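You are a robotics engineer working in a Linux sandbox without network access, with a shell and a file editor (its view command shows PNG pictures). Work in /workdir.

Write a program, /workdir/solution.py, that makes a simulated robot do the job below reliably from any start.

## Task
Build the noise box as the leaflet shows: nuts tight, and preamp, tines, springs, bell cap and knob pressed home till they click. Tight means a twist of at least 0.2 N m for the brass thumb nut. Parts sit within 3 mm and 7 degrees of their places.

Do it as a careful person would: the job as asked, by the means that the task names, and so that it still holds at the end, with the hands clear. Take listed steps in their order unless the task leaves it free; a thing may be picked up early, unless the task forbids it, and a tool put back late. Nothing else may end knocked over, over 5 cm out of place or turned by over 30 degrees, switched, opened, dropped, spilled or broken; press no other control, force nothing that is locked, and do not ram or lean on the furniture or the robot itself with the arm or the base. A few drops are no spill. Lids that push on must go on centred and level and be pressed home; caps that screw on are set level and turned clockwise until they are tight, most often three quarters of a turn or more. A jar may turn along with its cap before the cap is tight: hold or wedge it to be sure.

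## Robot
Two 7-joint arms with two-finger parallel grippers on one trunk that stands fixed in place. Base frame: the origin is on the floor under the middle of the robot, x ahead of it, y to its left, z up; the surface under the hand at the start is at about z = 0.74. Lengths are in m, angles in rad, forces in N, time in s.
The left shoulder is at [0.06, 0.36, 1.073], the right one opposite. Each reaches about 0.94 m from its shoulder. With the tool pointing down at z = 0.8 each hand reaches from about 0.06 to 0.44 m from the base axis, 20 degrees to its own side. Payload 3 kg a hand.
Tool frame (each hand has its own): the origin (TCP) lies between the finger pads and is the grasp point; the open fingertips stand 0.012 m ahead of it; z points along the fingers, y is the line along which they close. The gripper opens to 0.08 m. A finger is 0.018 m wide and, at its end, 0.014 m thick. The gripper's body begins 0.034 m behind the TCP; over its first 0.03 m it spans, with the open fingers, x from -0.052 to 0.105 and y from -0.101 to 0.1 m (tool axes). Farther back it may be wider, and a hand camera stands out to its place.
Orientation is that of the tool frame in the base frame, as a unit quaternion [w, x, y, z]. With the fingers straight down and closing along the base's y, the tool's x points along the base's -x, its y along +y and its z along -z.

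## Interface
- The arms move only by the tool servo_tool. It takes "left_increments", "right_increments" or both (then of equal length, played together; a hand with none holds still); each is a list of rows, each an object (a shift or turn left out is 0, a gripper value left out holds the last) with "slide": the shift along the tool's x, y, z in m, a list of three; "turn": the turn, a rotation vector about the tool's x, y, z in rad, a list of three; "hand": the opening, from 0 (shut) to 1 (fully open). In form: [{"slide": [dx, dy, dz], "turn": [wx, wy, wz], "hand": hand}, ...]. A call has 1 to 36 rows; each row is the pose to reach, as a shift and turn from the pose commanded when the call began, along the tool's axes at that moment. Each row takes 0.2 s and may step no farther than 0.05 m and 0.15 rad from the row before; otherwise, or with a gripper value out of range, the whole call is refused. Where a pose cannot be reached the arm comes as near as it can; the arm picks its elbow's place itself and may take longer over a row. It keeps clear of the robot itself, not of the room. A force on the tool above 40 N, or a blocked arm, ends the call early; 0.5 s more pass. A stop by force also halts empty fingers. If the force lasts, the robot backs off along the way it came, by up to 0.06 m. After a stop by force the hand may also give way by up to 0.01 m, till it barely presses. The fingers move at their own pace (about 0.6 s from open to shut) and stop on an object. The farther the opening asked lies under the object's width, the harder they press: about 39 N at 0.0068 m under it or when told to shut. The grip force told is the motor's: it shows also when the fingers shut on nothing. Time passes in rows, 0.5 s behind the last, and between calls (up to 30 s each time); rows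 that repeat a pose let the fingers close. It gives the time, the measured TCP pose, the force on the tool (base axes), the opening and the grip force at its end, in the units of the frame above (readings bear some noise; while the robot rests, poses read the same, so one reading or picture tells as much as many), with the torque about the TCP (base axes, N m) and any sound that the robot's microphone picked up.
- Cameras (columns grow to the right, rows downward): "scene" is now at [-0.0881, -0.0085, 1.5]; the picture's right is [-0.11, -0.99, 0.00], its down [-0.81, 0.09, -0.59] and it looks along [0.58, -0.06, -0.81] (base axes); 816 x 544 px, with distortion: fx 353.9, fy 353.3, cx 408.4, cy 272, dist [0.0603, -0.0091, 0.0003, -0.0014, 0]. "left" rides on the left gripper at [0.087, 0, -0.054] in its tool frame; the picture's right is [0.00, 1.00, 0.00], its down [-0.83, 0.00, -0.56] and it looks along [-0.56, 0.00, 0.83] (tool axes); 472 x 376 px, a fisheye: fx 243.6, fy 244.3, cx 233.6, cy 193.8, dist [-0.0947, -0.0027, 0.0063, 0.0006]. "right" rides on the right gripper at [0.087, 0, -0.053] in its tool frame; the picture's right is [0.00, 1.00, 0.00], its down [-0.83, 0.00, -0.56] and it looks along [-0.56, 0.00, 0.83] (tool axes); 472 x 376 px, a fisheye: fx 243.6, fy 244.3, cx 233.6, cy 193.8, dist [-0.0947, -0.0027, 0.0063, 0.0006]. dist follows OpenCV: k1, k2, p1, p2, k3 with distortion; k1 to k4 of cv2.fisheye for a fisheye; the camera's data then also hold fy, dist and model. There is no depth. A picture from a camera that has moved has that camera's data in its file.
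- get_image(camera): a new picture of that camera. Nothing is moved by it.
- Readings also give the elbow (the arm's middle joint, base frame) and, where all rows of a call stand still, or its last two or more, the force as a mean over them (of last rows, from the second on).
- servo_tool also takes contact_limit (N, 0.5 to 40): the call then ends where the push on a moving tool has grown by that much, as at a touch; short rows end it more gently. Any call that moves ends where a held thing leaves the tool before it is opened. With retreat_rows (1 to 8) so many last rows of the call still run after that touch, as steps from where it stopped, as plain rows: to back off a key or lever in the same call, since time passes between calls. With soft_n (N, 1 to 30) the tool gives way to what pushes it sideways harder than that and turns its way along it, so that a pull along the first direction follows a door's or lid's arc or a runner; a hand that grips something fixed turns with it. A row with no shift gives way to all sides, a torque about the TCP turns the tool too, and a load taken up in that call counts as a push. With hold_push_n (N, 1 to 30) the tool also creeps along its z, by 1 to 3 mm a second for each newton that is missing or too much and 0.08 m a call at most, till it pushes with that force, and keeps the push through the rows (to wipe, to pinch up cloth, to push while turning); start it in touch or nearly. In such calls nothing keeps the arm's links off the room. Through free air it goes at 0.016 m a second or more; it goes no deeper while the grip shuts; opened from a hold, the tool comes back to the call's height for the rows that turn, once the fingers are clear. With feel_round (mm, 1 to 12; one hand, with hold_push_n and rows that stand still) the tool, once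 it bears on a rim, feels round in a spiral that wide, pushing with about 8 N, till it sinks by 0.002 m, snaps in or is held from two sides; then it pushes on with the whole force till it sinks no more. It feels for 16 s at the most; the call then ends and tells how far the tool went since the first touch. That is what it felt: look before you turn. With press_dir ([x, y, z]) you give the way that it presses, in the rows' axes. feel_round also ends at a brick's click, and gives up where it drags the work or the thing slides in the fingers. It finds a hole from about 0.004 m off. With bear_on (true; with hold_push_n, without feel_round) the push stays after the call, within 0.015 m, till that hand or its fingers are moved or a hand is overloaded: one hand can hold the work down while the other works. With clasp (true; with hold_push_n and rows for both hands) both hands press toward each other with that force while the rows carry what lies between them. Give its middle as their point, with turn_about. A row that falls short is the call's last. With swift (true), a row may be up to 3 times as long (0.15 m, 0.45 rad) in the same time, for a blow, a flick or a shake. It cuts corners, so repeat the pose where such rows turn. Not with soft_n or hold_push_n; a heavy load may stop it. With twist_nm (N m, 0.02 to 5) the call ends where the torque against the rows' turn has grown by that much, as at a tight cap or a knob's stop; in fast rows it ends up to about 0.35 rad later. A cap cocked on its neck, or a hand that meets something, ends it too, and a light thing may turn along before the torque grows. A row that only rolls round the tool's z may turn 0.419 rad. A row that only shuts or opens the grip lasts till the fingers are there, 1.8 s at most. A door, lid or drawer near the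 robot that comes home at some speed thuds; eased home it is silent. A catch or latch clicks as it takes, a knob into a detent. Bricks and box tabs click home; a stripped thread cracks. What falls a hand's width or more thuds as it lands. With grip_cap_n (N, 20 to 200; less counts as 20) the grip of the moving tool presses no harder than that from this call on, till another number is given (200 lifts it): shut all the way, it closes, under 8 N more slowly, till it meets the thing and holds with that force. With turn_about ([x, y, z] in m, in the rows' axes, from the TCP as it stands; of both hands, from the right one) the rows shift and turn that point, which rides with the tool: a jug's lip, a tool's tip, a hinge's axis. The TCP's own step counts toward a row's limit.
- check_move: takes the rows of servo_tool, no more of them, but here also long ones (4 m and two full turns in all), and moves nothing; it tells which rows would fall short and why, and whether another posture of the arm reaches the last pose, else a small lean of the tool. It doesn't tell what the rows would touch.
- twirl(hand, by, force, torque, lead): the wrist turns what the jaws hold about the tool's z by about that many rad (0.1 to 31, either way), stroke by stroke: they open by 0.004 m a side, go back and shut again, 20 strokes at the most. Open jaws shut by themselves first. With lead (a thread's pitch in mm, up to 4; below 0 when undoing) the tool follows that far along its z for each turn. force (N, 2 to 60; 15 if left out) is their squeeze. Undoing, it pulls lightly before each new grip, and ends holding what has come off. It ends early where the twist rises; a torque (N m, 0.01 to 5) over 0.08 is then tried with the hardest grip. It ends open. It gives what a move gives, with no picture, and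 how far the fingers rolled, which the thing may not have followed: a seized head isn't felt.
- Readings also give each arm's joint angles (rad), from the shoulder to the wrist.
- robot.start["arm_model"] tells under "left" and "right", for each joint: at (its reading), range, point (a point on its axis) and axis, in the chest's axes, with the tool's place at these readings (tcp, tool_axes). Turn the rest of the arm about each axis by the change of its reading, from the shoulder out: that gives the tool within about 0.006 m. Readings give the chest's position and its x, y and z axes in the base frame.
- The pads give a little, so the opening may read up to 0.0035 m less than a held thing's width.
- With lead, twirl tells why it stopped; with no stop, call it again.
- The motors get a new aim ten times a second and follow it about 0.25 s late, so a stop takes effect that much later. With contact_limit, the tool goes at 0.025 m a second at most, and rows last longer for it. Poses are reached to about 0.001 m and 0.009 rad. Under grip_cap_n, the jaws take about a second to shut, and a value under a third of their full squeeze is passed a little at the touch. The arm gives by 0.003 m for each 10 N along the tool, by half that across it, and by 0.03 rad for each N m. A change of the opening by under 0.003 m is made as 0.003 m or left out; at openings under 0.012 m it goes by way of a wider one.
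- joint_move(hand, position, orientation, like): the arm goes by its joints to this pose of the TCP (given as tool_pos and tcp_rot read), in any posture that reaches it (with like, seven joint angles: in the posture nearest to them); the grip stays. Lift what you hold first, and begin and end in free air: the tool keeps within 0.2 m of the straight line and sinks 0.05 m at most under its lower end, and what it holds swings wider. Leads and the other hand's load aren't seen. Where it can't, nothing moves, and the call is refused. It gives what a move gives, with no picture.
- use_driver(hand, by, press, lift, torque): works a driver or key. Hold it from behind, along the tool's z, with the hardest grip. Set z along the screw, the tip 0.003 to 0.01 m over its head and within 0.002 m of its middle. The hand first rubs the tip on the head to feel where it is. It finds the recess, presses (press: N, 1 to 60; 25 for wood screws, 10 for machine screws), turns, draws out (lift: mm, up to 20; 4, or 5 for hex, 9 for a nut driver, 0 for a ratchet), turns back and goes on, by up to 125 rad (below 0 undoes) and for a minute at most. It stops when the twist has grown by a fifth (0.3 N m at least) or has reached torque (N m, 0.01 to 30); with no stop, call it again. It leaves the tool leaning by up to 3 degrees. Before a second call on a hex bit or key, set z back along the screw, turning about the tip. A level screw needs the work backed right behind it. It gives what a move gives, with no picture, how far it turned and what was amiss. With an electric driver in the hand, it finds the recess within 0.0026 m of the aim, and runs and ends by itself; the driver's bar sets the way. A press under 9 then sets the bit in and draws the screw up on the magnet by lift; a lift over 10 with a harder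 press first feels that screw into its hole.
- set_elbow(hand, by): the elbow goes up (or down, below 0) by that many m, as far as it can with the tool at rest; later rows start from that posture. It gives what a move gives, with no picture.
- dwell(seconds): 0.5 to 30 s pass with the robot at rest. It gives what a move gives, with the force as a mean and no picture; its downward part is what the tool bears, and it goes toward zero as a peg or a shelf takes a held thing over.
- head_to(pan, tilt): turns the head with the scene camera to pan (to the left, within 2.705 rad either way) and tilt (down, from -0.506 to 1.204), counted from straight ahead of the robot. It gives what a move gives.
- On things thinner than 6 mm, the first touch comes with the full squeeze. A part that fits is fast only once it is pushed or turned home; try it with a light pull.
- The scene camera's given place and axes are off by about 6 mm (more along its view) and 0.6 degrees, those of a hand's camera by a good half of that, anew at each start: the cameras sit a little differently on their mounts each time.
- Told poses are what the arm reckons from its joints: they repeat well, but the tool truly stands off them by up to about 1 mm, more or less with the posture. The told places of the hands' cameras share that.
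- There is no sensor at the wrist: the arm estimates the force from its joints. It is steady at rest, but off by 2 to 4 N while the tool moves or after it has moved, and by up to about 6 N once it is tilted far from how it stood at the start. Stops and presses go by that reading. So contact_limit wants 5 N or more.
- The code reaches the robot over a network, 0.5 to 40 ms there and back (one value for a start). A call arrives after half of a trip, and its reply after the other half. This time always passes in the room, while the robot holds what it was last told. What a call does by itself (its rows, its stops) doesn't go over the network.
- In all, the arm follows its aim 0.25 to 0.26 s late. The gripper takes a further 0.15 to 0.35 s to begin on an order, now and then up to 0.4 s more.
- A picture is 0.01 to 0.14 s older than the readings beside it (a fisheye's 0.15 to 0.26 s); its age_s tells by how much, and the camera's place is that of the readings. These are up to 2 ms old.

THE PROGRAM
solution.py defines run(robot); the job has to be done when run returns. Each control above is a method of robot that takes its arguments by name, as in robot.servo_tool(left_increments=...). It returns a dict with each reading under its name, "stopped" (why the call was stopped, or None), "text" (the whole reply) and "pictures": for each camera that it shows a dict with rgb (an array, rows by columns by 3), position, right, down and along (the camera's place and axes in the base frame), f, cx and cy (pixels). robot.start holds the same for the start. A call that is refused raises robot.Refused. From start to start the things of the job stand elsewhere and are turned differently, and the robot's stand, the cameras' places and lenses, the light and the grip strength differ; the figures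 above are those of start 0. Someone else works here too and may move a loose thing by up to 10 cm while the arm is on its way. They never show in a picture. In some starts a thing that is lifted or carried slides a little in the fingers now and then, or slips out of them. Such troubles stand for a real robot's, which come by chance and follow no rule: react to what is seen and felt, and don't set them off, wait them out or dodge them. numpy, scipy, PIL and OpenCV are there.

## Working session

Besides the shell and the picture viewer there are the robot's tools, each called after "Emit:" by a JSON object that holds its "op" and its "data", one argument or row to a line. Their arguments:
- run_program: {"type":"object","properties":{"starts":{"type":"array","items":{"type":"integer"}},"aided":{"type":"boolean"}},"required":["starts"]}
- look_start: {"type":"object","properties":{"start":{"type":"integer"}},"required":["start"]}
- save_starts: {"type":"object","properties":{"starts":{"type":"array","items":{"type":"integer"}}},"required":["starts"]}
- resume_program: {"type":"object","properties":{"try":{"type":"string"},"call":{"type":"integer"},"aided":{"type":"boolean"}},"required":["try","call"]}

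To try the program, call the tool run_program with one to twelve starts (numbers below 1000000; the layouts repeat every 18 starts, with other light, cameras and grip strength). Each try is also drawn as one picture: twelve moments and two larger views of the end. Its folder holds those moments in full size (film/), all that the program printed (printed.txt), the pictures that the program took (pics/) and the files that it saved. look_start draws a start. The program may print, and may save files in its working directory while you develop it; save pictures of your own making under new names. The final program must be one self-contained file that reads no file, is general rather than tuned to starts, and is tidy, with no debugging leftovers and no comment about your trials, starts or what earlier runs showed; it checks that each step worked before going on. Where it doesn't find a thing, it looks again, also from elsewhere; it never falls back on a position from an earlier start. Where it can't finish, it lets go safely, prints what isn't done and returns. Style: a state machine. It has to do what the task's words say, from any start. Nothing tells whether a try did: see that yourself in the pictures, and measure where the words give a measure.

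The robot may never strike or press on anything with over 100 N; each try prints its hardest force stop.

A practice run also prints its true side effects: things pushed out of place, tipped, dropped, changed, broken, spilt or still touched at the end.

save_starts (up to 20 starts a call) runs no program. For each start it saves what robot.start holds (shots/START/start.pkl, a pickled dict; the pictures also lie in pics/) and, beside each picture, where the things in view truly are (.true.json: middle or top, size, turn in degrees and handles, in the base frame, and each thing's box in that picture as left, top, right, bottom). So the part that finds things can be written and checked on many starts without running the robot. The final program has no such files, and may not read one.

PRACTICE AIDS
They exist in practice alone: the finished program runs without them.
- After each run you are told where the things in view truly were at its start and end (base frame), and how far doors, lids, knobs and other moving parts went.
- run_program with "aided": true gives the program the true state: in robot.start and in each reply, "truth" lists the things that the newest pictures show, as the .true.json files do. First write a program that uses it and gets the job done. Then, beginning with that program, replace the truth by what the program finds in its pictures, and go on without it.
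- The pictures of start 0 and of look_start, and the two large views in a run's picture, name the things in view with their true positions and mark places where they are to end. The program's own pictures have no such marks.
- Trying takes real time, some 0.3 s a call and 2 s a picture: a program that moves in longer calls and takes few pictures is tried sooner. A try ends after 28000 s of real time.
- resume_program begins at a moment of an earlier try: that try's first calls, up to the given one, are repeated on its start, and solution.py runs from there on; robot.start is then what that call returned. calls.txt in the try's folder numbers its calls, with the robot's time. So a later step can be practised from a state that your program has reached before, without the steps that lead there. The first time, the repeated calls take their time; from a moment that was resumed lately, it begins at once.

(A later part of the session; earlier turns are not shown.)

Emit:
{"op": "run_program", "data": {
  "starts": [235,236,237,239,241,242,243,244],
  "aided": true
}}

```text
start 235: the program ran to its end; ended at 1956 s after 857 calls; force stops 0; side effects: none; picture: runs/018_start235/film.png
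truly, at the start (base frame, m): teal microphone puck middle [0.444, -0.166, 0.761], turned 106.0 degrees; block battery middle [0.541, 0.089, 0.757], turned -6.0 degrees; soundboard middle [0.65, 0.078, 0.778], turned -91.0 degrees; copper bell middle [0.452, -0.43, 0.758], turned -37.0 degrees; green preamp block middle [0.428, -0.036, 0.758], turned -59.0 degrees; brass thumb nut middle [0.466, 0.196, 0.756], turned 162.0 degrees; brass thumb nut middle [0.791, -0.118, 0.747], turned 35.0 degrees; brass thumb nut middle [0.418, 0.071, 0.752], turned -163.0 degrees; brass thumb nut middle [0.754, -0.355, 0.749], turned -159.0 degrees; coil spring middle [0.72, -0.633, 0.749], turned 101.0 degrees; coil spring middle [0.615, -0.433, 0.778], turned -89.0 degrees; coil spring middle [0.615, -0.491, 0.778], turned -89.0 degrees; red tine middle [0.697, -0.48, 0.809], turned -95.0 degrees; orange tine middle [0.697, -0.36, 0.804], turned -92.0 degrees; yellow tine middle [0.697, -0.56, 0.799], turned -89.0 degrees; green tine middle [0.697, -0.4, 0.794], turned -94.0 degrees
truly, at the end (base frame, m): soundboard middle [0.632, -0.194, 0.81], turned -92.0 degrees; copper bell middle [0.452, -0.43, 0.758], turned -37.0 degrees; brass thumb nut middle [0.466, 0.196, 0.756], turned 161.0 degrees; brass thumb nut middle [0.583, -0.088, 0.802], turned 46.0 degrees; brass thumb nut middle [0.416, 0.071, 0.75], turned -161.0 degrees; brass thumb nut middle [0.681, -0.298, 0.802], turned 90.0 degrees; coil spring middle [0.72, -0.633, 0.749], turned 101.0 degrees; coil spring middle [0.615, -0.433, 0.778], turned -89.0 degrees; coil spring middle [0.615, -0.491, 0.778], turned -89.0 degrees; red tine middle [0.697, -0.48, 0.809], turned -95.0 degrees; orange tine middle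 [0.697, -0.36, 0.804], turned -92.0 degrees; yellow tine middle [0.697, -0.56, 0.799], turned -89.0 degrees; green tine middle [0.697, -0.4, 0.794], turned -94.0 degrees; blue tine middle [0.697, -0.52, 0.789], turned -85.0 degrees; purple tine middle [0.697, -0.44, 0.784], turned -87.0 degrees; white bell cap middle [0.445, -0.559, 0.758], turned 91.0 degrees
left 15 skipped ['thumb nut'] troubles 4tig 4tig 4tig 4tig 4tig 5tig 5tig 5tig cpu 61 mem 263

start 236: the program ran to its end; ended at 2102 s after 879 calls; force stops 0; side effects: nb nut0 is still touched; picture: runs/018_start236/film.png
truly, at the start (base frame, m): teal microphone puck middle [0.4, 0.088, 0.761], turned -93.0 degrees; block battery middle [0.468, 0.293, 0.757], turned -30.0 degrees; soundboard middle [0.612, 0.232, 0.778], turned 107.0 degrees; copper bell middle [0.389, -0.288, 0.758], turned -121.0 degrees; green preamp block middle [0.396, -0.094, 0.758], turned 30.0 degrees; brass thumb nut middle [0.382, -0.017, 0.756], turned 86.0 degrees; brass thumb nut middle [0.363, -0.159, 0.752], turned 89.0 degrees; brass thumb nut middle [0.728, -0.258, 0.747], turned 146.0 degrees; brass thumb nut middle [0.454, -0.394, 0.756], turned -12.0 degrees; coil spring middle [0.656, -0.523, 0.749], turned -106.0 degrees; coil spring middle [0.565, -0.333, 0.778], turned -89.0 degrees; coil spring middle [0.565, -0.391, 0.778], turned -89.0 degrees; red tine middle [0.647, -0.38, 0.809], turned -95.0 degrees; orange tine middle [0.647, -0.26, 0.804], turned -92.0 degrees; yellow tine middle [0.647, -0.46, 0.799], turned -89.0 degrees; green tine middle [0.647, -0.3, 0.794], turned -94.0 degrees
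truly, at the end (base frame, m): soundboard middle [0.581, -0.091, 0.81], turned -94.0 degrees; copper bell middle [0.389, -0.288, 0.758], turned -121.0 degrees; brass thumb nut middle [0.625, -0.197, 0.802], turned 12.0 degrees; brass thumb nut middle [0.363, -0.159, 0.752], turned 89.0 degrees; brass thumb nut middle [0.728, -0.258, 0.747], turned 146.0 degrees; brass thumb nut middle [0.536, 0.016, 0.802], turned -8.0 degrees; coil spring middle [0.656, -0.523, 0.749], turned -106.0 degrees; coil spring middle [0.565, -0.333, 0.778], turned -89.0 degrees; coil spring middle [0.565, -0.391, 0.778], turned -89.0 degrees; red tine middle [0.647, -0.38, 0.809], turned -95.0 degrees; orange tine middle [0.647, -0.26, 0.804], turned -93.0 degrees; yellow tine middle [0.647, -0.46, 0.799], turned -89.0 degrees; green tine middle [0.647, -0.3, 0.794], turned -94.0 degrees; blue tine middle [0.647, -0.42, 0.789], turned -85.0 degrees; purple tine middle [0.647, -0.34, 0.784], turned -87.0 degrees; white bell cap middle [0.72, -0.315, 0.749], turned 146.0 degrees
servo_tool(**{f"{self.side}_increments": rows}, **options))
              ~~~~~~~~~~~~~~~~~~~~~^^^^^^^^^^^^^^^^^^^^^^^^^^^^^^^^^^^^^^^^^^^^^^^^
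  File "solution.py", line 2027, in call
    if _S["clock"] > Builder.TIME_LIMIT + 200 or _S["n"] > 3000: raise RuntimeError("watchdog")
                                                                 ^^^^^^^^^^^^^^^^^^^^^^^^^^^^^^
RuntimeError: watchdog

left 15 skipped ['thumb nut'] troubles 4tig 4tig 4tig 4tig 4tig 5tig 5tig 5tig cpu 68 mem 264

start 237: the program ran to its end; ended at 2101 s after 931 calls; force stops 0; side effects: none; picture: runs/018_start237/film.png
truly, at the start (base frame, m): teal microphone puck middle [0.446, 0.256, 0.761], turned -173.0 degrees; block battery middle [0.433, 0.202, 0.757], turned -171.0 degrees; soundboard middle [0.635, 0.201, 0.778], turned -117.0 degrees; copper bell middle [0.73, -0.214, 0.749], turned 41.0 degrees; green preamp block middle [0.382, 0.045, 0.758], turned 83.0 degrees; brass thumb nut middle [0.366, -0.078, 0.751], turned 150.0 degrees; brass thumb nut middle [0.461, -0.332, 0.756], turned -22.0 degrees; brass thumb nut middle [0.364, -0.234, 0.749], turned 43.0 degrees; brass thumb nut middle [0.366, -0.309, 0.749], turned -20.0 degrees; coil spring middle [0.474, -0.525, 0.759], turned -24.0 degrees; coil spring middle [0.565, -0.383, 0.778], turned -89.0 degrees; coil spring middle [0.565, -0.441, 0.778], turned -89.0 degrees; red tine middle [0.647, -0.43, 0.809], turned -95.0 degrees; orange tine middle [0.647, -0.31, 0.804], turned -92.0 degrees; yellow tine middle [0.647, -0.51, 0.799], turned -89.0 degrees; green tine middle [0.647, -0.35, 0.794], turned -94.0 degrees
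truly, at the end (base frame, m): soundboard middle [0.584, -0.145, 0.81], turned -95.0 degrees; copper bell middle [0.73, -0.214, 0.749], turned 41.0 degrees; brass thumb nut middle [0.365, -0.078, 0.75], turned 155.0 degrees; brass thumb nut middle [0.54, -0.038, 0.802], turned -9.0 degrees; brass thumb nut middle [0.629, -0.252, 0.802], turned 60.0 degrees; brass thumb nut middle [0.364, -0.309, 0.749], turned -17.0 degrees; coil spring middle [0.475, -0.522, 0.758], turned 59.0 degrees; coil spring middle [0.565, -0.383, 0.778], turned -89.0 degrees; coil spring middle [0.565, -0.441, 0.778], turned -89.0 degrees; red tine middle [0.647, -0.43, 0.809], turned -95.0 degrees; orange tine middle [0.647, -0.31, 0.804], turned -92.0 degrees; yellow tine middle [0.647, -0.51, 0.799], turned -89.0 degrees; green tine middle [0.647, -0.35, 0.794], turned -94.0 degrees; blue tine middle [0.647, -0.47, 0.789], turned -85.0 degrees; purple tine middle [0.647, -0.39, 0.784], turned -87.0 degrees; black volume knob middle [0.492, -0.469, 0.758], turned -108.0 degrees
servo_tool(**{f"{self.side}_increments": rows}, **options))
              ~~~~~~~~~~~~~~~~~~~~~^^^^^^^^^^^^^^^^^^^^^^^^^^^^^^^^^^^^^^^^^^^^^^^^
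  File "solution.py", line 2027, in call
    if _S["clock"] > Builder.TIME_LIMIT + 200 or _S["n"] > 3000: raise RuntimeError("watchdog")
                                                                 ^^^^^^^^^^^^^^^^^^^^^^^^^^^^^^
RuntimeError: watchdog

left 15 skipped ['thumb nut'] troubles 4tig 4tig 4tig 4tig 4tig 5tig 5tig 5tig cpu 66 mem 261

start 239: the program ran to its end; ended at 1972 s after 866 calls; force stops 0; side effects: none; picture: runs/018_start239/film.png
truly, at the start (base frame, m): teal microphone puck middle [0.253, 0.199, 0.752], turned 91.0 degrees; block battery middle [0.314, 0.241, 0.757], turned 67.0 degrees; soundboard middle [0.483, 0.266, 0.778], turned 67.0 degrees; copper bell middle [0.293, -0.467, 0.758], turned 130.0 degrees; green preamp block middle [0.27, -0.036, 0.757], turned -62.0 degrees; brass thumb nut middle [0.441, -0.281, 0.756], turned 72.0 degrees; brass thumb nut middle [0.25, -0.325, 0.747], turned 150.0 degrees; brass thumb nut middle [0.298, -0.379, 0.756], turned -5.0 degrees; brass thumb nut middle [0.265, -0.117, 0.749], turned 23.0 degrees; coil spring middle [0.293, -0.197, 0.759], turned 17.0 degrees; coil spring middle [0.465, -0.333, 0.778], turned -89.0 degrees; coil spring middle [0.465, -0.391, 0.778], turned -89.0 degrees; red tine middle [0.547, -0.38, 0.809], turned -95.0 degrees; orange tine middle [0.547, -0.26, 0.804], turned -92.0 degrees; yellow tine middle [0.547, -0.46, 0.799], turned -89.0 degrees; green tine middle [0.547, -0.3, 0.794], turned -94.0 degrees
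truly, at the end (base frame, m): soundboard middle [0.487, -0.095, 0.81], turned -89.0 degrees; copper bell middle [0.293, -0.467, 0.758], turned 130.0 degrees; brass thumb nut middle [0.432, 0.007, 0.802], turned 29.0 degrees; brass thumb nut middle [0.25, -0.325, 0.747], turned 150.0 degrees; brass thumb nut middle [0.541, -0.197, 0.802], turned -45.0 degrees; brass thumb nut middle [0.264, -0.117, 0.749], turned 22.0 degrees; coil spring middle [0.294, -0.194, 0.758], turned 74.0 degrees; coil spring middle [0.465, -0.333, 0.778], turned -89.0 degrees; coil spring middle [0.465, -0.391, 0.778], turned -89.0 degrees; red tine middle [0.547, -0.38, 0.809], turned -95.0 degrees; orange tine middle [0.547, -0.26, 0.804], turned -93.0 degrees; yellow tine middle [0.547, -0.46, 0.799], turned -89.0 degrees; green tine middle [0.547, -0.3, 0.794], turned -94.0 degrees; blue tine middle [0.547, -0.42, 0.789], turned -85.0 degrees; purple tine middle [0.547, -0.34, 0.784], turned -87.0 degrees; white bell cap middle [0.311, -0.108, 0.758], turned 49.0 degrees
left 15 skipped ['thumb nut'] troubles 4pic 4pic 4tig 4tig 4tig 5tig 5tig 5tig 5tig cpu 65 mem 269

start 241: the program ran to its end; ended at 1918 s after 935 calls; force stops 0; side effects: none; picture: runs/018_start241/film.png
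truly, at the start (base frame, m): teal microphone puck middle [0.355, 0.261, 0.752], turned -28.0 degrees; block battery middle [0.395, 0.032, 0.757], turned 16.0 degrees; soundboard middle [0.625, 0.252, 0.778], turned -152.0 degrees; copper bell middle [0.471, -0.51, 0.754], turned 51.0 degrees; green preamp block middle [0.433, 0.291, 0.758], turned 8.0 degrees; brass thumb nut middle [0.363, 0.159, 0.749], turned -121.0 degrees; brass thumb nut middle [0.35, -0.036, 0.747], turned 12.0 degrees; brass thumb nut middle [0.416, -0.035, 0.756], turned 51.0 degrees; brass thumb nut middle [0.378, 0.099, 0.756], turned -34.0 degrees; coil spring middle [0.69, -0.505, 0.749], turned -79.0 degrees; coil spring middle [0.565, -0.333, 0.778], turned -89.0 degrees; coil spring middle [0.565, -0.391, 0.778], turned -89.0 degrees; red tine middle [0.647, -0.38, 0.809], turned -95.0 degrees; orange tine middle [0.647, -0.26, 0.804], turned -92.0 degrees; yellow tine middle [0.647, -0.46, 0.799], turned -89.0 degrees; green tine middle [0.647, -0.3, 0.794], turned -94.0 degrees
truly, at the end (base frame, m): soundboard middle [0.578, -0.098, 0.81], turned -93.0 degrees; copper bell middle [0.471, -0.512, 0.754], turned 52.0 degrees; brass thumb nut middle [0.452, 0.132, 0.756], turned -48.0 degrees; brass thumb nut middle [0.532, 0.008, 0.802], turned -75.0 degrees; brass thumb nut middle [0.522, -0.184, 0.805], turned 8.0 degrees; brass thumb nut middle [0.626, -0.204, 0.802], turned -69.0 degrees; coil spring middle [0.69, -0.505, 0.749], turned -79.0 degrees; coil spring middle [0.565, -0.333, 0.778], turned -89.0 degrees; coil spring middle [0.565, -0.391, 0.778], turned -89.0 degrees; red tine middle [0.647, -0.38, 0.809], turned -95.0 degrees; orange tine middle [0.647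, -0.26, 0.804], turned -92.0 degrees; yellow tine middle [0.647, -0.46, 0.799], turned -89.0 degrees; green tine middle [0.647, -0.3, 0.794], turned -94.0 degrees; blue tine middle [0.647, -0.42, 0.789], turned -85.0 degrees; purple tine middle [0.647, -0.34, 0.784], turned -87.0 degrees; white bell cap middle [0.692, -0.449, 0.758], turned 140.0 degrees
left 14 skipped ['thumb nut', 'thumb nut'] troubles 4tig 4tig 4tig 4tig 4tig 5tig 5tig 5tig 5tig 5tig 6ver cpu 78 mem 263

start 242: the program ran to its end; ended at 2048 s after 875 calls; force stops 0; side effects: none; picture: runs/018_start242/film.png
truly, at the start (base frame, m): teal microphone puck middle [0.361, -0.22, 0.757], turned 171.0 degrees; block battery middle [0.412, 0.3, 0.757], turned -145.0 degrees; soundboard middle [0.6, 0.178, 0.778], turned -91.0 degrees; copper bell middle [0.408, -0.294, 0.758], turned 96.0 degrees; green preamp block middle [0.394, 0.156, 0.758], turned 16.0 degrees; brass thumb nut middle [0.39, -0.131, 0.756], turned 92.0 degrees; brass thumb nut middle [0.349, -0.035, 0.747], turned 158.0 degrees; brass thumb nut middle [0.704, -0.181, 0.749], turned 42.0 degrees; brass thumb nut middle [0.353, 0.082, 0.747], turned -99.0 degrees; coil spring middle [0.758, -0.15, 0.749], turned 159.0 degrees; coil spring middle [0.565, -0.333, 0.778], turned -89.0 degrees; coil spring middle [0.565, -0.391, 0.778], turned -89.0 degrees; red tine middle [0.647, -0.38, 0.809], turned -95.0 degrees; orange tine middle [0.647, -0.26, 0.804], turned -92.0 degrees; yellow tine middle [0.647, -0.46, 0.799], turned -89.0 degrees; green tine middle [0.647, -0.3, 0.794], turned -94.0 degrees
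truly, at the end (base frame, m): block battery middle [0.412, 0.3, 0.757], turned -145.0 degrees; soundboard middle [0.571, -0.085, 0.81], turned -92.0 degrees; copper bell middle [0.408, -0.294, 0.758], turned 96.0 degrees; brass thumb nut middle [0.419, -0.193, 0.756], turned 85.0 degrees; brass thumb nut middle [0.52, 0.019, 0.802], turned -175.0 degrees; brass thumb nut middle [0.705, -0.181, 0.749], turned 44.0 degrees; brass thumb nut middle [0.621, -0.19, 0.802], turned 112.0 degrees; coil spring middle [0.758, -0.15, 0.749], turned 159.0 degrees; coil spring middle [0.565, -0.333, 0.778], turned -89.0 degrees; coil spring middle [0.565, -0.391, 0.778], turned -89.0 degrees; red tine middle [0.647, -0.38, 0.809], turned -95.0 degrees; orange tine middle [0.647, -0.26, 0.804], turned -92.0 degrees; yellow tine middle [0.647, -0.46, 0.799], turned -89.0 degrees; green tine middle [0.647, -0.3, 0.794], turned -94.0 degrees; blue tine middle [0.647, -0.42, 0.789], turned -85.0 degrees; purple tine middle [0.647, -0.34, 0.784], turned -87.0 degrees
left 14 skipped ['battery', 'thumb nut', 'thumb nut'] troubles 0loc 0sea 4tig 4tig 4tig 4tig 4tig 5pic 5tig 5tig 5tig 5tig cpu 74 mem 263

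start 243: the program ran to its end; ended at 1958 s after 849 calls; force stops 0; side effects: none; picture: runs/018_start243/film.png
truly, at the start (base frame, m): teal microphone puck middle [0.501, 0.286, 0.761], turned -164.0 degrees; block battery middle [0.518, 0.223, 0.757], turned 98.0 degrees; soundboard middle [0.682, 0.251, 0.778], turned 155.0 degrees; copper bell middle [0.417, -0.005, 0.756], turned 145.0 degrees; green preamp block middle [0.412, 0.265, 0.755], turned -124.0 degrees; brass thumb nut middle [0.408, 0.214, 0.747], turned -2.0 degrees; brass thumb nut middle [0.437, 0.127, 0.756], turned -38.0 degrees; brass thumb nut middle [0.407, 0.055, 0.747], turned -89.0 degrees; brass thumb nut middle [0.411, -0.224, 0.752], turned -93.0 degrees; coil spring middle [0.778, -0.501, 0.75], turned 74.0 degrees; coil spring middle [0.615, -0.333, 0.778], turned -89.0 degrees; coil spring middle [0.615, -0.391, 0.778], turned -89.0 degrees; red tine middle [0.697, -0.38, 0.809], turned -95.0 degrees; orange tine middle [0.697, -0.26, 0.804], turned -92.0 degrees; yellow tine middle [0.697, -0.46, 0.799], turned -89.0 degrees; green tine middle [0.697, -0.3, 0.794], turned -94.0 degrees
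truly, at the end (base frame, m): soundboard middle [0.627, -0.097, 0.81], turned -93.0 degrees; copper bell middle [0.414, -0.005, 0.755], turned 145.0 degrees; brass thumb nut middle [0.675, -0.203, 0.802], turned -143.0 degrees; brass thumb nut middle [0.569, -0.197, 0.802], turned -86.0 degrees; brass thumb nut middle [0.58, 0.009, 0.802], turned -173.0 degrees; brass thumb nut middle [0.411, -0.224, 0.752], turned -93.0 degrees; coil spring middle [0.778, -0.501, 0.75], turned 74.0 degrees; coil spring middle [0.615, -0.333, 0.778], turned -89.0 degrees; coil spring middle [0.615, -0.391, 0.778], turned -89.0 degrees; red tine middle [0.697, -0.38, 0.809], turned -95.0 degrees; orange tine middle [0.697, -0.26, 0.804], turned -92.0 degrees; yellow tine middle [0.697, -0.46, 0.799], turned -89.0 degrees; green tine middle [0.697, -0.3, 0.794], turned -94.0 degrees; blue tine middle [0.697, -0.42, 0.789], turned -85.0 degrees; purple tine middle [0.697, -0.34, 0.784], turned -87.0 degrees; white bell cap middle [0.595, -0.294, 0.758], turned -168.0 degrees
left 14 skipped ['thumb nut', 'thumb nut'] troubles 4tig 4tig 4tig 4tig 4tig 5tig 5tig 5tig 5tig 5tig 6tig 6tig 6tig cpu 71 mem 263

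start 244: the program ran to its end; ended at 1906 s after 898 calls; force stops 0; side effects: none; picture: runs/018_start244/film.png
truly, at the start (base frame, m): teal microphone puck middle [0.437, -0.221, 0.761], turned -41.0 degrees; block battery middle [0.418, -0.105, 0.756], turned -28.0 degrees; soundboard middle [0.679, 0.206, 0.778], turned 67.0 degrees; copper bell middle [0.418, -0.407, 0.756], turned 122.0 degrees; green preamp block middle [0.409, 0.151, 0.755], turned 104.0 degrees; brass thumb nut middle [0.493, -0.053, 0.756], turned -91.0 degrees; brass thumb nut middle [0.408, -0.161, 0.747], turned -96.0 degrees; brass thumb nut middle [0.431, -0.03, 0.756], turned 174.0 degrees; brass thumb nut middle [0.414, -0.293, 0.749], turned -55.0 degrees; coil spring middle [0.789, -0.074, 0.749], turned -38.0 degrees; coil spring middle [0.615, -0.383, 0.778], turned -89.0 degrees; coil spring middle [0.615, -0.441, 0.778], turned -89.0 degrees; red tine middle [0.697, -0.43, 0.809], turned -95.0 degrees; orange tine middle [0.697, -0.31, 0.804], turned -92.0 degrees; yellow tine middle [0.697, -0.51, 0.799], turned -89.0 degrees; green tine middle [0.697, -0.35, 0.794], turned -94.0 degrees
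truly, at the end (base frame, m): soundboard middle [0.633, -0.149, 0.81], turned -94.0 degrees; copper bell middle [0.416, -0.407, 0.756], turned 123.0 degrees; brass thumb nut middle [0.679, -0.255, 0.802], turned -75.0 degrees; brass thumb nut middle [0.586, -0.043, 0.802], turned -83.0 degrees; brass thumb nut middle [0.572, -0.233, 0.802], turned 168.0 degrees; brass thumb nut middle [0.474, -0.274, 0.756], turned 14.0 degrees; coil spring middle [0.789, -0.074, 0.749], turned -38.0 degrees; coil spring middle [0.615, -0.383, 0.778], turned -89.0 degrees; coil spring middle [0.616, -0.441, 0.778], turned -89.0 degrees; red tine middle [0.698, -0.43, 0.809], turned -95.0 degrees; orange tine middle [0.697, -0.31, 0.804], turned -92.0 degrees; yellow tine middle [0.698, -0.51, 0.799], turned -89.0 degrees; green tine middle [0.697, -0.35, 0.794], turned -94.0 degrees; blue tine middle [0.698, -0.47, 0.789], turned -85.0 degrees; purple tine middle [0.697, -0.39, 0.784], turned -87.0 degrees; white bell cap middle [0.576, -0.608, 0.749], turned 130.0 degrees
left 14 skipped ['thumb nut', 'thumb nut'] troubles 4tig 4tig 4tig 4tig 4tig 5tig 5tig 5tig 5tig 5tig 6ver cpu 86 mem 261
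```

```bash
cd /workdir; cat runs/018_start235/log.txt | cut -c1-190 | sed -n '1,200p' | awk 'NR>55' | head -90; ls runs/018_start235 | head -20
```

```text
 130    189     lower 0.0112  left 1.0 off(0.4,-0.2) 
 131    191      . servo_tool left {'hold_push_n': 22} z0.7794 F(-7,4,21) o43.0  snap 
 132    192     press 22  left -0.2 off(0.1,-0.4) CLICK
 134    195   VERIFY
 134    195 == 2 microphone puck
 134    195   LOCATE
 141    204     locate microphone puck(-23,-141,12)t0 m1.70 err(0.3,0.0,-0.1) t0/0 v [137, 141]
 141    204   PICK
 141    204     grasp right c0.3 w36 lean 0/0 at(-0,0,21) 
 145    208     refine (0.49) d(-0.3,-0.1,-0.0) r(-0.0,0.0,0.0) 
 149    214   CARRY
 152    218   ALIGN
 154    219     track (0.67) d(-0.7,-0.9,0.1) r(-0.0,-0.0,0.1) 
 154    219     in hand (0.43,0.42) d(0.0,-0.0,0.9) r(-0.3,0.1,0.0) err(0.0,-0.7,0.7) t0/0
 154    219   INSERT
 157    222      . servo_tool right {'contact_limit': 7} z0.7801 F(-2,1,1) o34.7 stopped in row 6 (right hand): the force on the tool changed by as muc  
 157    222     lower 0.0114  left 0.5 off(0.1,0.3) 
 159    225   VERIFY
 161    226     track (0.68) d(0.1,0.1,0.0) r(0.0,-0.0,-0.1) 
 161    226     refine (0.74) d(-0.1,-0.2,0.1) r(-1.1,-0.0,0.0) 
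 161    226 == 3 soundboard
 161    226   LOCATE
 168    237     locate soundboard(-267,65,31)t0 m2.20 err(0.5,0.1,1.6) t0/0 v [164, 168]
 168    237   PICK
 168    237     grasp left c0.5 w18 lean 10/10 at(0,10,16) 
 171    244     track (0.69) d(0.7,1.0,-0.1) r(0.0,0.0,-0.0) 
 176    251     refine (0.77) d(0.1,0.7,-0.3) r(-0.0,-0.0,-0.1) 
 180    256   CARRY
 183    260   ALIGN
 185    261     in hand (0.16,0.65) d(0.5,-0.4,-12.4) r(-1.3,-0.6,-0.2) err(0.4,0.0,0.9) t2/2
 185    261   INSERT
 188    266      . servo_tool left {'contact_limit': 7} z0.8239 F(1,1,-1) o17.5 stopped in row 14 (left hand): the force on the tool changed by as muc  
 188    266     lower 0.0271  left 1.4 off(0.0,-0.3) 
 190    268   VERIFY
 192    270     track (0.64) d(-0.8,-0.7,-0.0) r(0.0,-0.0,0.4) 
 192    270     refine (0.79) d(0.7,0.2,1.0) r(0.0,-0.1,-0.5) 
 192    270 == 4 thumb nut
 192    270   LOCATE
 199    283     locate thumb nut(-71,206,-2)t0 m2.38 err(-0.0,-0.2,-0.1) t0/0 v [196, 199]
 199    283   PICK
 199    283     grasp right c0.9 w25 lean 0/0 at(0,-0,18) 
 203    288     refine (0.85) d(-0.0,0.3,0.0) r(0.0,-0.0,-0.0) 
 207    294   CARRY
 210    298   ALIGN
 212    299     track (0.68) d(1.5,-0.0,0.1) r(0.0,-0.0,-0.3) 
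 212    299     in hand (0.79,0.80) d(-0.1,-0.6,-0.2) r(-0.0,-0.0,-0.0) err(0.5,-0.3,0.2) t0/0
 215    301     track (0.73) d(-0.3,0.4,0.2) r(0.0,-0.0,0.0) 
 215    301     in hand (0.79,0.79) d(-0.1,-0.2,0.1) r(-0.0,-0.0,-0.0) err(-0.0,-0.3,0.2) t0/0
 215    301   INSERT
 218    305      . servo_tool right {'contact_limit': 7} z0.8287 F(-3,-1,2) o23.9 stopped in row 5 (right hand): the force on the tool changed by as muc  
 218    305     lower 0.0167  left 10.1 off(-0.3,0.8) 
 220    306     track (0.68) d(-0.5,-0.7,0.2) r(0.0,-0.0,0.0) 
 220    306     in hand (0.67,0.68) d(-0.1,-1.3,-0.0) r(-0.1,0.0,0.0) err(0.4,-1.1,0.4) t0/0
 221    307   INSERT
 224    311      . servo_tool right {'contact_limit': 7} z0.8191 F(-3,-2,1) o23.9 stopped in row 9 (right hand): the force on the tool changed by as muc  
 224    311     lower 0.017  left 1.2 off(-0.3,-0.7) 
 226    313   VERIFY
 228    314     track (0.82) d(-0.3,-0.4,0.1) r(0.0,-0.0,-0.1) 
 228    314     refine (0.67) d(0.2,0.5,-0.2) r(-0.8,0.5,-0.0) 
 228    314   TIGHTEN
 228    314     sweep right 4.9
 232    321     track (0.83) d(0.3,0.3,0.2) r(-0.0,-0.0,0.1) 
 248    386      . servo_tool right {'twist_nm': 0.25} z0.8110 F(-0,2,1) o23.9 stopped in row 13 (right hand): the torque grew by the amount asked; t  
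 252    400      . servo_tool right {'twist_nm': 0.25} z0.8107 F(0,-2,1) o24.1 stopped in row 5 (right hand): the torque grew by the amount asked; th  
 256    412      . servo_tool right {'twist_nm': 0.25} z0.8108 F(-3,-0,2) o23.8 stopped in row 2 (right hand): the torque grew by the amount asked; th  
 260    424      . servo_tool right {'twist_nm': 0.25} z0.8104 F(0,2,1) o24.4 stopped in row 7 (right hand): the torque grew by the amount asked; th  
 264    436 !! thumb nut, tighten: the nut is not tight
 264    436   RECOVER
 265    437   TIGHTEN
 265    437     sweep right 4.9
 270    442     track (0.85) d(-0.6,0.4,0.2) r(-0.0,-0.0,0.1) 
 274    456      . servo_tool right {'twist_nm': 0.25} z0.8116 F(-1,0,2) o24.2 stopped in row 6 (right hand): the torque grew by the amount asked; th  
 278    467      . servo_tool right {'twist_nm': 0.25} z0.8111 F(-1,1,3) o24.4 stopped in row 2 (right hand): the torque grew by the amount asked; th  
 282    478      . servo_tool right {'twist_nm': 0.25} z0.8112 F(-1,1,1) o24.2 stopped in row 3 (right hand): the torque grew by the amount asked; th  
 286    489      . servo_tool right {'twist_nm': 0.25} z0.8111 F(-2,3,1) o24.3 stopped in row 6 (right hand): the torque grew by the amount asked; th  
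 294    517      . servo_tool right {'twist_nm': 0.25} z0.8108 F(-2,1,0) o24.4 stopped in row 8 (right hand): the torque grew by the amount asked; th  
 304    554 !! thumb nut, tighten: the nut is not tight
 304    554   RECOVER
 305    555   TIGHTEN
 305    555     sweep right 4.9
 310    560     track (0.83) d(-0.3,0.4,0.1) r(-0.0,-0.0,-0.3) 
 312    565      . servo_tool right {'twist_nm': 0.25} z0.8112 F(-2,-1,2) o24.0 stopped in row 5 (right hand): the torque grew by the amount asked; th  
 316    580      . servo_tool right {'twist_nm': 0.25} z0.8110 F(-3,1,1) o24.3 stopped in row 9 (right hand): the torque grew by the amount asked; th  
 320    594      . servo_tool right {'twist_nm': 0.25} z0.8106 F(-1,0,1) o23.9 stopped in row 6 (right hand): the torque grew by the amount asked; th  
 324    606      . servo_tool right {'twist_nm': 0.25} z0.8104 F(-2,0,1) o23.9 stopped in row 3 (right hand): the torque grew by the amount asked; th  
 328    618      . servo_tool right {'twist_nm': 0.25} z0.8103 F(-3,1,1) o24.3 stopped in row 3 (right hand): the torque grew by the amount asked; th  
 332    632      . servo_tool right {'twist_nm': 0.25} z0.8100 F(-0,0,1) o24.1 stopped in row 11 (right hand): the torque grew by the amount asked; t  
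 336    644      . servo_tool right {'twist_nm': 0.25} z0.8096 F(-1,2,1) o24.5 stopped in row 2 (right hand): the torque grew by the amount asked; th  
 342    666      . servo_tool right {'twist_nm': 0.25} z0.8093 F(-4,1,-1) o24.2 stopped in row 11 (right hand): the torque grew by the amount asked; t  
 348    691      . servo_tool right {'twist_nm': 0.25} z0.8093 F(-0,1,-0) o24.4 stopped in row 11 (right hand): the torque grew by the amount asked; t  
calls.txt
film
film.png
log.txt
pics
printed.txt
snap.pkl
solution.py
```

```bash
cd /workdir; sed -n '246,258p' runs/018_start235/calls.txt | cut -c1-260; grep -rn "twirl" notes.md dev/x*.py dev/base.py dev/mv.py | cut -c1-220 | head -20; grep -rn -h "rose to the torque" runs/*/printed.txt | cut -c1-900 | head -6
```

```text
246 377.2 s servo_tool
247 380.5 s servo_tool
248 386.3 s servo_tool
249 389.7 s servo_tool
250 396.1 s twirl
251 397.7 s servo_tool
252 400.4 s servo_tool
253 402.2 s servo_tool
254 409.2 s twirl
255 410.5 s servo_tool
256 412.1 s servo_tool
257 413.0 s servo_tool
258 419.3 s twirl
notes.md:12:nut: slides 10 mm onto stud, then pitch 1 mm, ~7 turns to seat. stays on stud when released. twirl ~3.9 s/rad; twirl(by=1) turns forward from current pose. own pure-roll rows 0.41 rad use joint 7 only (keep i
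notes.md:15:run 012: own strokes (4 rad, cap 20 N, twist_nm .25) seat the nut after 38.2 rad (6 turns; centre .808 -> .802); then twirl(by=1,torque=.3) stops with "twist at the wrist rose to the torque asked for" (nut +2
dev/x4.py:36:        r=robot.twirl(hand='right',by=12,lead=1.0,torque=0.3); Rr.take(r); Rr.say('twirl'); Rr.shot('nut twirl'); truth('nut')
dev/x5.py:19:        r=robot.twirl(hand='right',by=12,lead=1.0,torque=0.3); Rr.take(r); Rr.say('twirl'); print(r['text'][-330:]); Rr.shot('nut twirl'); truth('nut')
dev/x6.py:19:        r=robot.twirl(hand='left',by=12,lead=1.5,torque=0.3); L.take(r); L.say('twirl'); print(r['text'][-130:]); L.shot('nut twirl'); truth('nut')
dev/x7.py:29:    r=robot.twirl(hand='left',by=1.0,lead=1.0,torque=0.3); L.take(r); L.say('twirl %.3f'%yaw()); print(r['text'][-130:]); L.shot('nut twirl'); truth('nut')
dev/x9.py:61:    r=robot.twirl(hand='left',by=1.0,lead=1.0,torque=0.3); L.take(r); L.say('twirl %.3f'%yaw()); print(r['stopped']); L.shot('nut twirl'); truth('nut')
107:twirl -0.842 t 375.4 p [ 0.4203 -0.24    0.81  ] f [-0.8 -2.1 -0.5] tq [0.33, -0.14, 0.08] w 0.0372 g 0.0 | t the wrist rose to the torque asked for {'fingers rolled': 0.855, 'strokes': 2}
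108:the twist at the wrist rose to the torque asked for
```

```bash
cd /workdir; grep -rn "twirl" runs/*/printed.txt | cut -c1-330 | head -30; grep -rn -A1 "twirl" runs/01[0-5]*/printed.txt | grep -v twirl | cut -c1-400 | head -20; sed -n 45,66p dev/x9.py
```

```text
runs/007_start0/printed.txt:55:twirl t 101.5 p [ 0.4288 -0.2423  0.8242] f [ 0.8 -0.3 -2. ] tq [0.2, -0.01, 0.19] w 0.0 g 0.1 | e shut, and hold nothing {'fingers rolled': 0.0, 'strokes': 0}
runs/007_start0/printed.txt:57:twirl t 103.6 p [ 0.4288 -0.2423  0.8242] f [ 0.7 -0.3 -2.1] tq [0.19, -0.03, 0.18] w 0.0 g 0.1 | e shut, and hold nothing {'fingers rolled': 0.0, 'strokes': 0}
runs/007_start0/printed.txt:59:twirl t 105.7 p [ 0.4288 -0.2423  0.8242] f [ 0.6 -0.4 -2.1] tq [0.21, -0.02, 0.19] w 0.0 g 0.2 | e shut, and hold nothing {'fingers rolled': 0.0, 'strokes': 0}
runs/008_start0/printed.txt:13:twirl t 159.7 p [ 0.4251 -0.2404  0.8077] f [-1.3  0.3 -1.5] tq [0.19, -0.33, 0.05] w 0.0124 g 0.0 |  {'fingers rolled': 11.694, 'strokes': 9}
runs/008_start0/printed.txt:24:twirl t 227.6 p [ 0.4216 -0.2407  0.807 ] f [ 0.1 -0.9 -1.5] tq [0.05, 0.0, -0.03] w 0.0122 g 0.0 |  {'fingers rolled': 10.612, 'strokes': 8}
runs/008_start0/printed.txt:35:twirl t 261.6 p [ 0.4206 -0.2408  0.8074] f [ 0.6 -0.1 -2.8] tq [0.12, -0.1, 0.02] w 0.0124 g 0.1 | o hard, or the strokes slip, at about 0.18 N m {'fingers rolled': 2.461, 'strokes': 5}
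runs/009_start0/printed.txt:12:twirl t 136.3 p [ 0.4242 -0.0343  0.8137] f [-1.2 -1.4  0.3] tq [0.23, -0.28, 0.03] w 0.0384 g 0.1 |  {'fingers rolled': 12.008, 'strokes': 5}
runs/009_start0/printed.txt:19:twirl t 187.4 p [ 0.4229 -0.0343  0.813 ] f [-0.3  0.   0. ] tq [0.05, -0.15, 0.05] w 0.0384 g 0.2 |  {'fingers rolled': 12.008, 'strokes': 6}
runs/010_start0/printed.txt:93:twirl -1.602 t 274.4 p [ 0.4239 -0.0306  0.8159] f [ 0.2 -0.7  2.1] tq [0.2, -0.16, 0.02] w 0.0124 g 0.1 |  {'fingers rolled': 0.995, 'strokes': 1}
runs/012_start0/printed.txt:107:twirl -0.842 t 375.4 p [ 0.4203 -0.24    0.81  ] f [-0.8 -2.1 -0.5] tq [0.33, -0.14, 0.08] w 0.0372 g 0.0 | t the wrist rose to the torque asked for {'fingers rolled': 0.855, 'strokes': 2}
runs/010_start0/printed.txt-94-, 1.0, 0.0], [0.0, 0.0, 1.0]]
--
runs/012_start0/printed.txt-108-the twist at the wrist rose to the torque asked for
        r=robot.servo_tool(left_increments=rows,**kw); L.take(r); return r
    tot=0
    for k in range(15):
        roll(L.q[6]-1.7,0.034/0.08); y=yaw()
        L.go(P-[0,0,tot/6283.],Rz(y)@DOWN)
        r=roll(4.0,0,twist_nm=0.25,grip_cap_n=20); tot+=(y-yaw()+.1)%6.2832-.1; L.say('fwd %.1f'%tot)
        if k%3==0 or r['stopped']: L.shot('nut'); truth('nut')
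        if r['stopped'] and tot>30: break
    L.still(4); L.say('still')
    L.grip(0.034); L.say('open'); L.shot('nut open'); truth('nut')
    roll(L.q[6]-1.0,0.034/0.08)
    for cap in (20,200):
        L.grip(0,grip_cap_n=cap); L.still(3); L.say('shut')
        for k in range(7):
            r=robot.servo_tool(left_increments=[{'turn':[0,0,0.03]}]*3); L.take(r); L.say('inch %.3f'%yaw())
        L.grip(0.034); L.say('open'); L.shot('nut'); truth('nut')
    r=robot.twirl(hand='left',by=1.0,lead=1.0,torque=0.3); L.take(r); L.say('twirl %.3f'%yaw()); print(r['stopped']); L.shot('nut twirl'); truth('nut')
    L.up(1.0); L.jm([0.4,0.45,1.03],DOWN)
    b=[t for t in LOG[-1][2]['truth'] if 'board' in t['name']][0]; CP[:2]=b['centre'][:2]; CR=Rz(np.radians(b['yaw']))
    pick(Rr,np.array([0.547,-0.43,0.860]),DOWN,0.03)
    insert(Rr,'tine',C(-65,10,3+108),Rz(1.57)@DOWN,0.022,20,0.02)
    print('.'+' '*1500)
```

```bash
cd /workdir; for s in 235 236 237 239 241 242 243 244; do echo "--- $s"; grep -E "twirl|!!" runs/018_start$s/log.txt | cut -c1-170 | head -14; done
```

```text
--- 235
 264    436 !! thumb nut, tighten: the nut is not tight
 304    554 !! thumb nut, tighten: the nut is not tight
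 352    702 !! thumb nut, tighten: the nut is not tight
 404    857 !! thumb nut, tighten: the nut is not tight
 442    987 !! SKIP thumb nut the nut is not tight
 442    987 !! thumb nut, tighten: the nut is not tight
 584   1266 !! thumb nut, tighten: the nut is not tight
 721   1611 !! thumb nut, tighten: the nut is not tight
 856   1953 !! thumb nut, tighten: the nut is not tight
 857   1956 !! Not done: thumb nut, thumb nut, thumb nut, spring, spring, spring, red tine, orange tine, yellow tine, green tine, blue tine, purple tine, bell, knob, bell
--- 236
 269    448 !! thumb nut, tighten: the nut is not tight
 313    584 !! thumb nut, tighten: the nut is not tight
 363    720 !! thumb nut, tighten: the nut is not tight
 403    849 !! thumb nut, tighten: the nut is not tight
 447    980 !! SKIP thumb nut the nut is not tight
 447    980 !! thumb nut, tighten: the nut is not tight
 560   1238 !! thumb nut, tighten: the nut is not tight
 669   1532 !! thumb nut, tighten: the nut is not tight
 778   1822 !! thumb nut, tighten: the nut is not tight
--- 237
 256    431 !! thumb nut, tighten: the nut is not tight
 295    554 !! thumb nut, tighten: the nut is not tight
 341    690 !! thumb nut, tighten: the nut is not tight
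 381    818 !! thumb nut, tighten: the nut is not tight
 423    953 !! SKIP thumb nut the nut is not tight
 423    953 !! thumb nut, tighten: the nut is not tight
 569   1246 !! thumb nut, tighten: the nut is not tight
 698   1560 !! thumb nut, tighten: the nut is not tight
 813   1828 !! thumb nut, tighten: the nut is not tight
--- 239
 200    283 !! thumb nut, pick: it found no way there; nothing moved
 211    300 !! thumb nut, pick: it found no way there; nothing moved
 277    446 !! thumb nut, tighten: the nut is not tight
 320    565 !! thumb nut, tighten: the nut is not tight
 366    690 !! SKIP thumb nut the nut is not tight
 366    690 !! thumb nut, tighten: the nut is not tight
 500    985 !! thumb nut, tighten: the nut is not tight
 627   1313 !! thumb nut, tighten: the nut is not tight
 746   1638 !! thumb nut, tighten: the nut is not tight
 865   1968 !! thumb nut, tighten: the nut is not tight
 866   1972 !! Not done: thumb nut, thumb nut, thumb nut, spring, spring, spring, red tine, orange tine, yellow tine, green tine, blue tine, purple tine, bell, knob, bell
--- 241
 265    439 !! thumb nut, tighten: the nut is not tight
 310    574 !! thumb nut, tighten: the nut is not tight
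 358    703 !! thumb nut, tighten: the nut is not tight
 404    834 !! thumb nut, tighten: the nut is not tight
 448    970 !! SKIP thumb nut the nut is not tight
 448    970 !! thumb nut, tighten: the nut is not tight
 633   1339 !! thumb nut, tighten: the nut is not tight
 798   1736 !! thumb nut, tighten: the nut is not tight
 804   1743 !! thumb nut, tighten: stopped in row 11 (right hand): the force on the tool changed by as much as was asked; the commanded pose now lies on the row's line, a
 810   1750 !! thumb nut, tighten: stopped in row 11 (right hand): the force on the tool changed by as much as was asked; the commanded pose now lies on the row's line, a
 816   1758 !! SKIP thumb nut stopped in row 11 (right hand): the force on the tool changed by as much as was asked; the commanded pose now lies on the row's line, as far
 816   1758 !! thumb nut, tighten: stopped in row 11 (right hand): the force on the tool changed by as much as was asked; the commanded pose now lies on the row's line, a
 876   1830 !! thumb nut, verify: it does not sit in its place
 935   1918 !! Not done: thumb nut, thumb nut, spring, spring, spring, red tine, orange tine, yellow tine, green tine, blue tine, purple tine, bell, knob, bell cap
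--- 242
  98    145 !! battery, locate: it is not where it was
 140    207 !! SKIP battery it is nowhere in sight
 140    207 !! preamp, search: it is nowhere in sight
 300    482 !! thumb nut, tighten: the nut is not tight
 345    611 !! thumb nut, tighten: the nut is not tight
 388    749 !! thumb nut, tighten: the nut is not tight
 431    875 !! thumb nut, tighten: the nut is not tight
 474   1012 !! SKIP thumb nut the nut is not tight
 474   1012 !! thumb nut, tighten: the nut is not tight
 485   1028 !! thumb nut, pick: it has moved
 587   1251 !! thumb nut, tighten: the nut is not tight
 676   1494 !! thumb nut, tighten: the nut is not tight
 767   1749 !! thumb nut, tighten: the nut is not tight
 874   2044 !! SKIP thumb nut the nut is not tight
--- 243
 253    443 !! thumb nut, tighten: the nut is not tight
 295    562 !! thumb nut, tighten: the nut is not tight
 335    679 !! thumb nut, tighten: the nut is not tight
 377    815 !! thumb nut, tighten: the nut is not tight
 417    936 !! SKIP thumb nut the nut is not tight
 417    936 !! thumb nut, tighten: the nut is not tight
 565   1222 !! thumb nut, tighten: the nut is not tight
 704   1552 !! thumb nut, tighten: the nut is not tight
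 709   1556 !! thumb nut, tighten: the box is not where it was
 716   1564 !! thumb nut, tighten: no room to turn the nut
 716   1564 !! SKIP thumb nut no room to turn the nut
 716   1564 !! thumb nut, tighten: no room to turn the nut
 773   1707 !! thumb nut, tighten: the nut is not tight
 811   1832 !! thumb nut, tighten: the nut is not tight
--- 244
 270    446 !! thumb nut, tighten: the nut is not tight
 314    572 !! thumb nut, tighten: the nut is not tight
 362    697 !! thumb nut, tighten: the nut is not tight
 400    812 !! thumb nut, tighten: the nut is not tight
 448    957 !! SKIP thumb nut the nut is not tight
 448    957 !! thumb nut, tighten: the nut is not tight
 602   1286 !! thumb nut, tighten: the nut is not tight
 753   1696 !! thumb nut, tighten: the nut is not tight
 754   1698 !! thumb nut, tighten: no room to turn the nut
 755   1700 !! thumb nut, tighten: no room to turn the nut
 755   1700 !! SKIP thumb nut no room to turn the nut
 755   1700 !! thumb nut, tighten: no room to turn the nut
 824   1786 !! thumb nut, verify: it does not sit in its place
 898   1906 !! Not done: thumb nut, thumb nut, spring, spring, spring, red tine, orange tine, yellow tine, green tine, blue tine, purple tine, bell, knob, bell cap
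```

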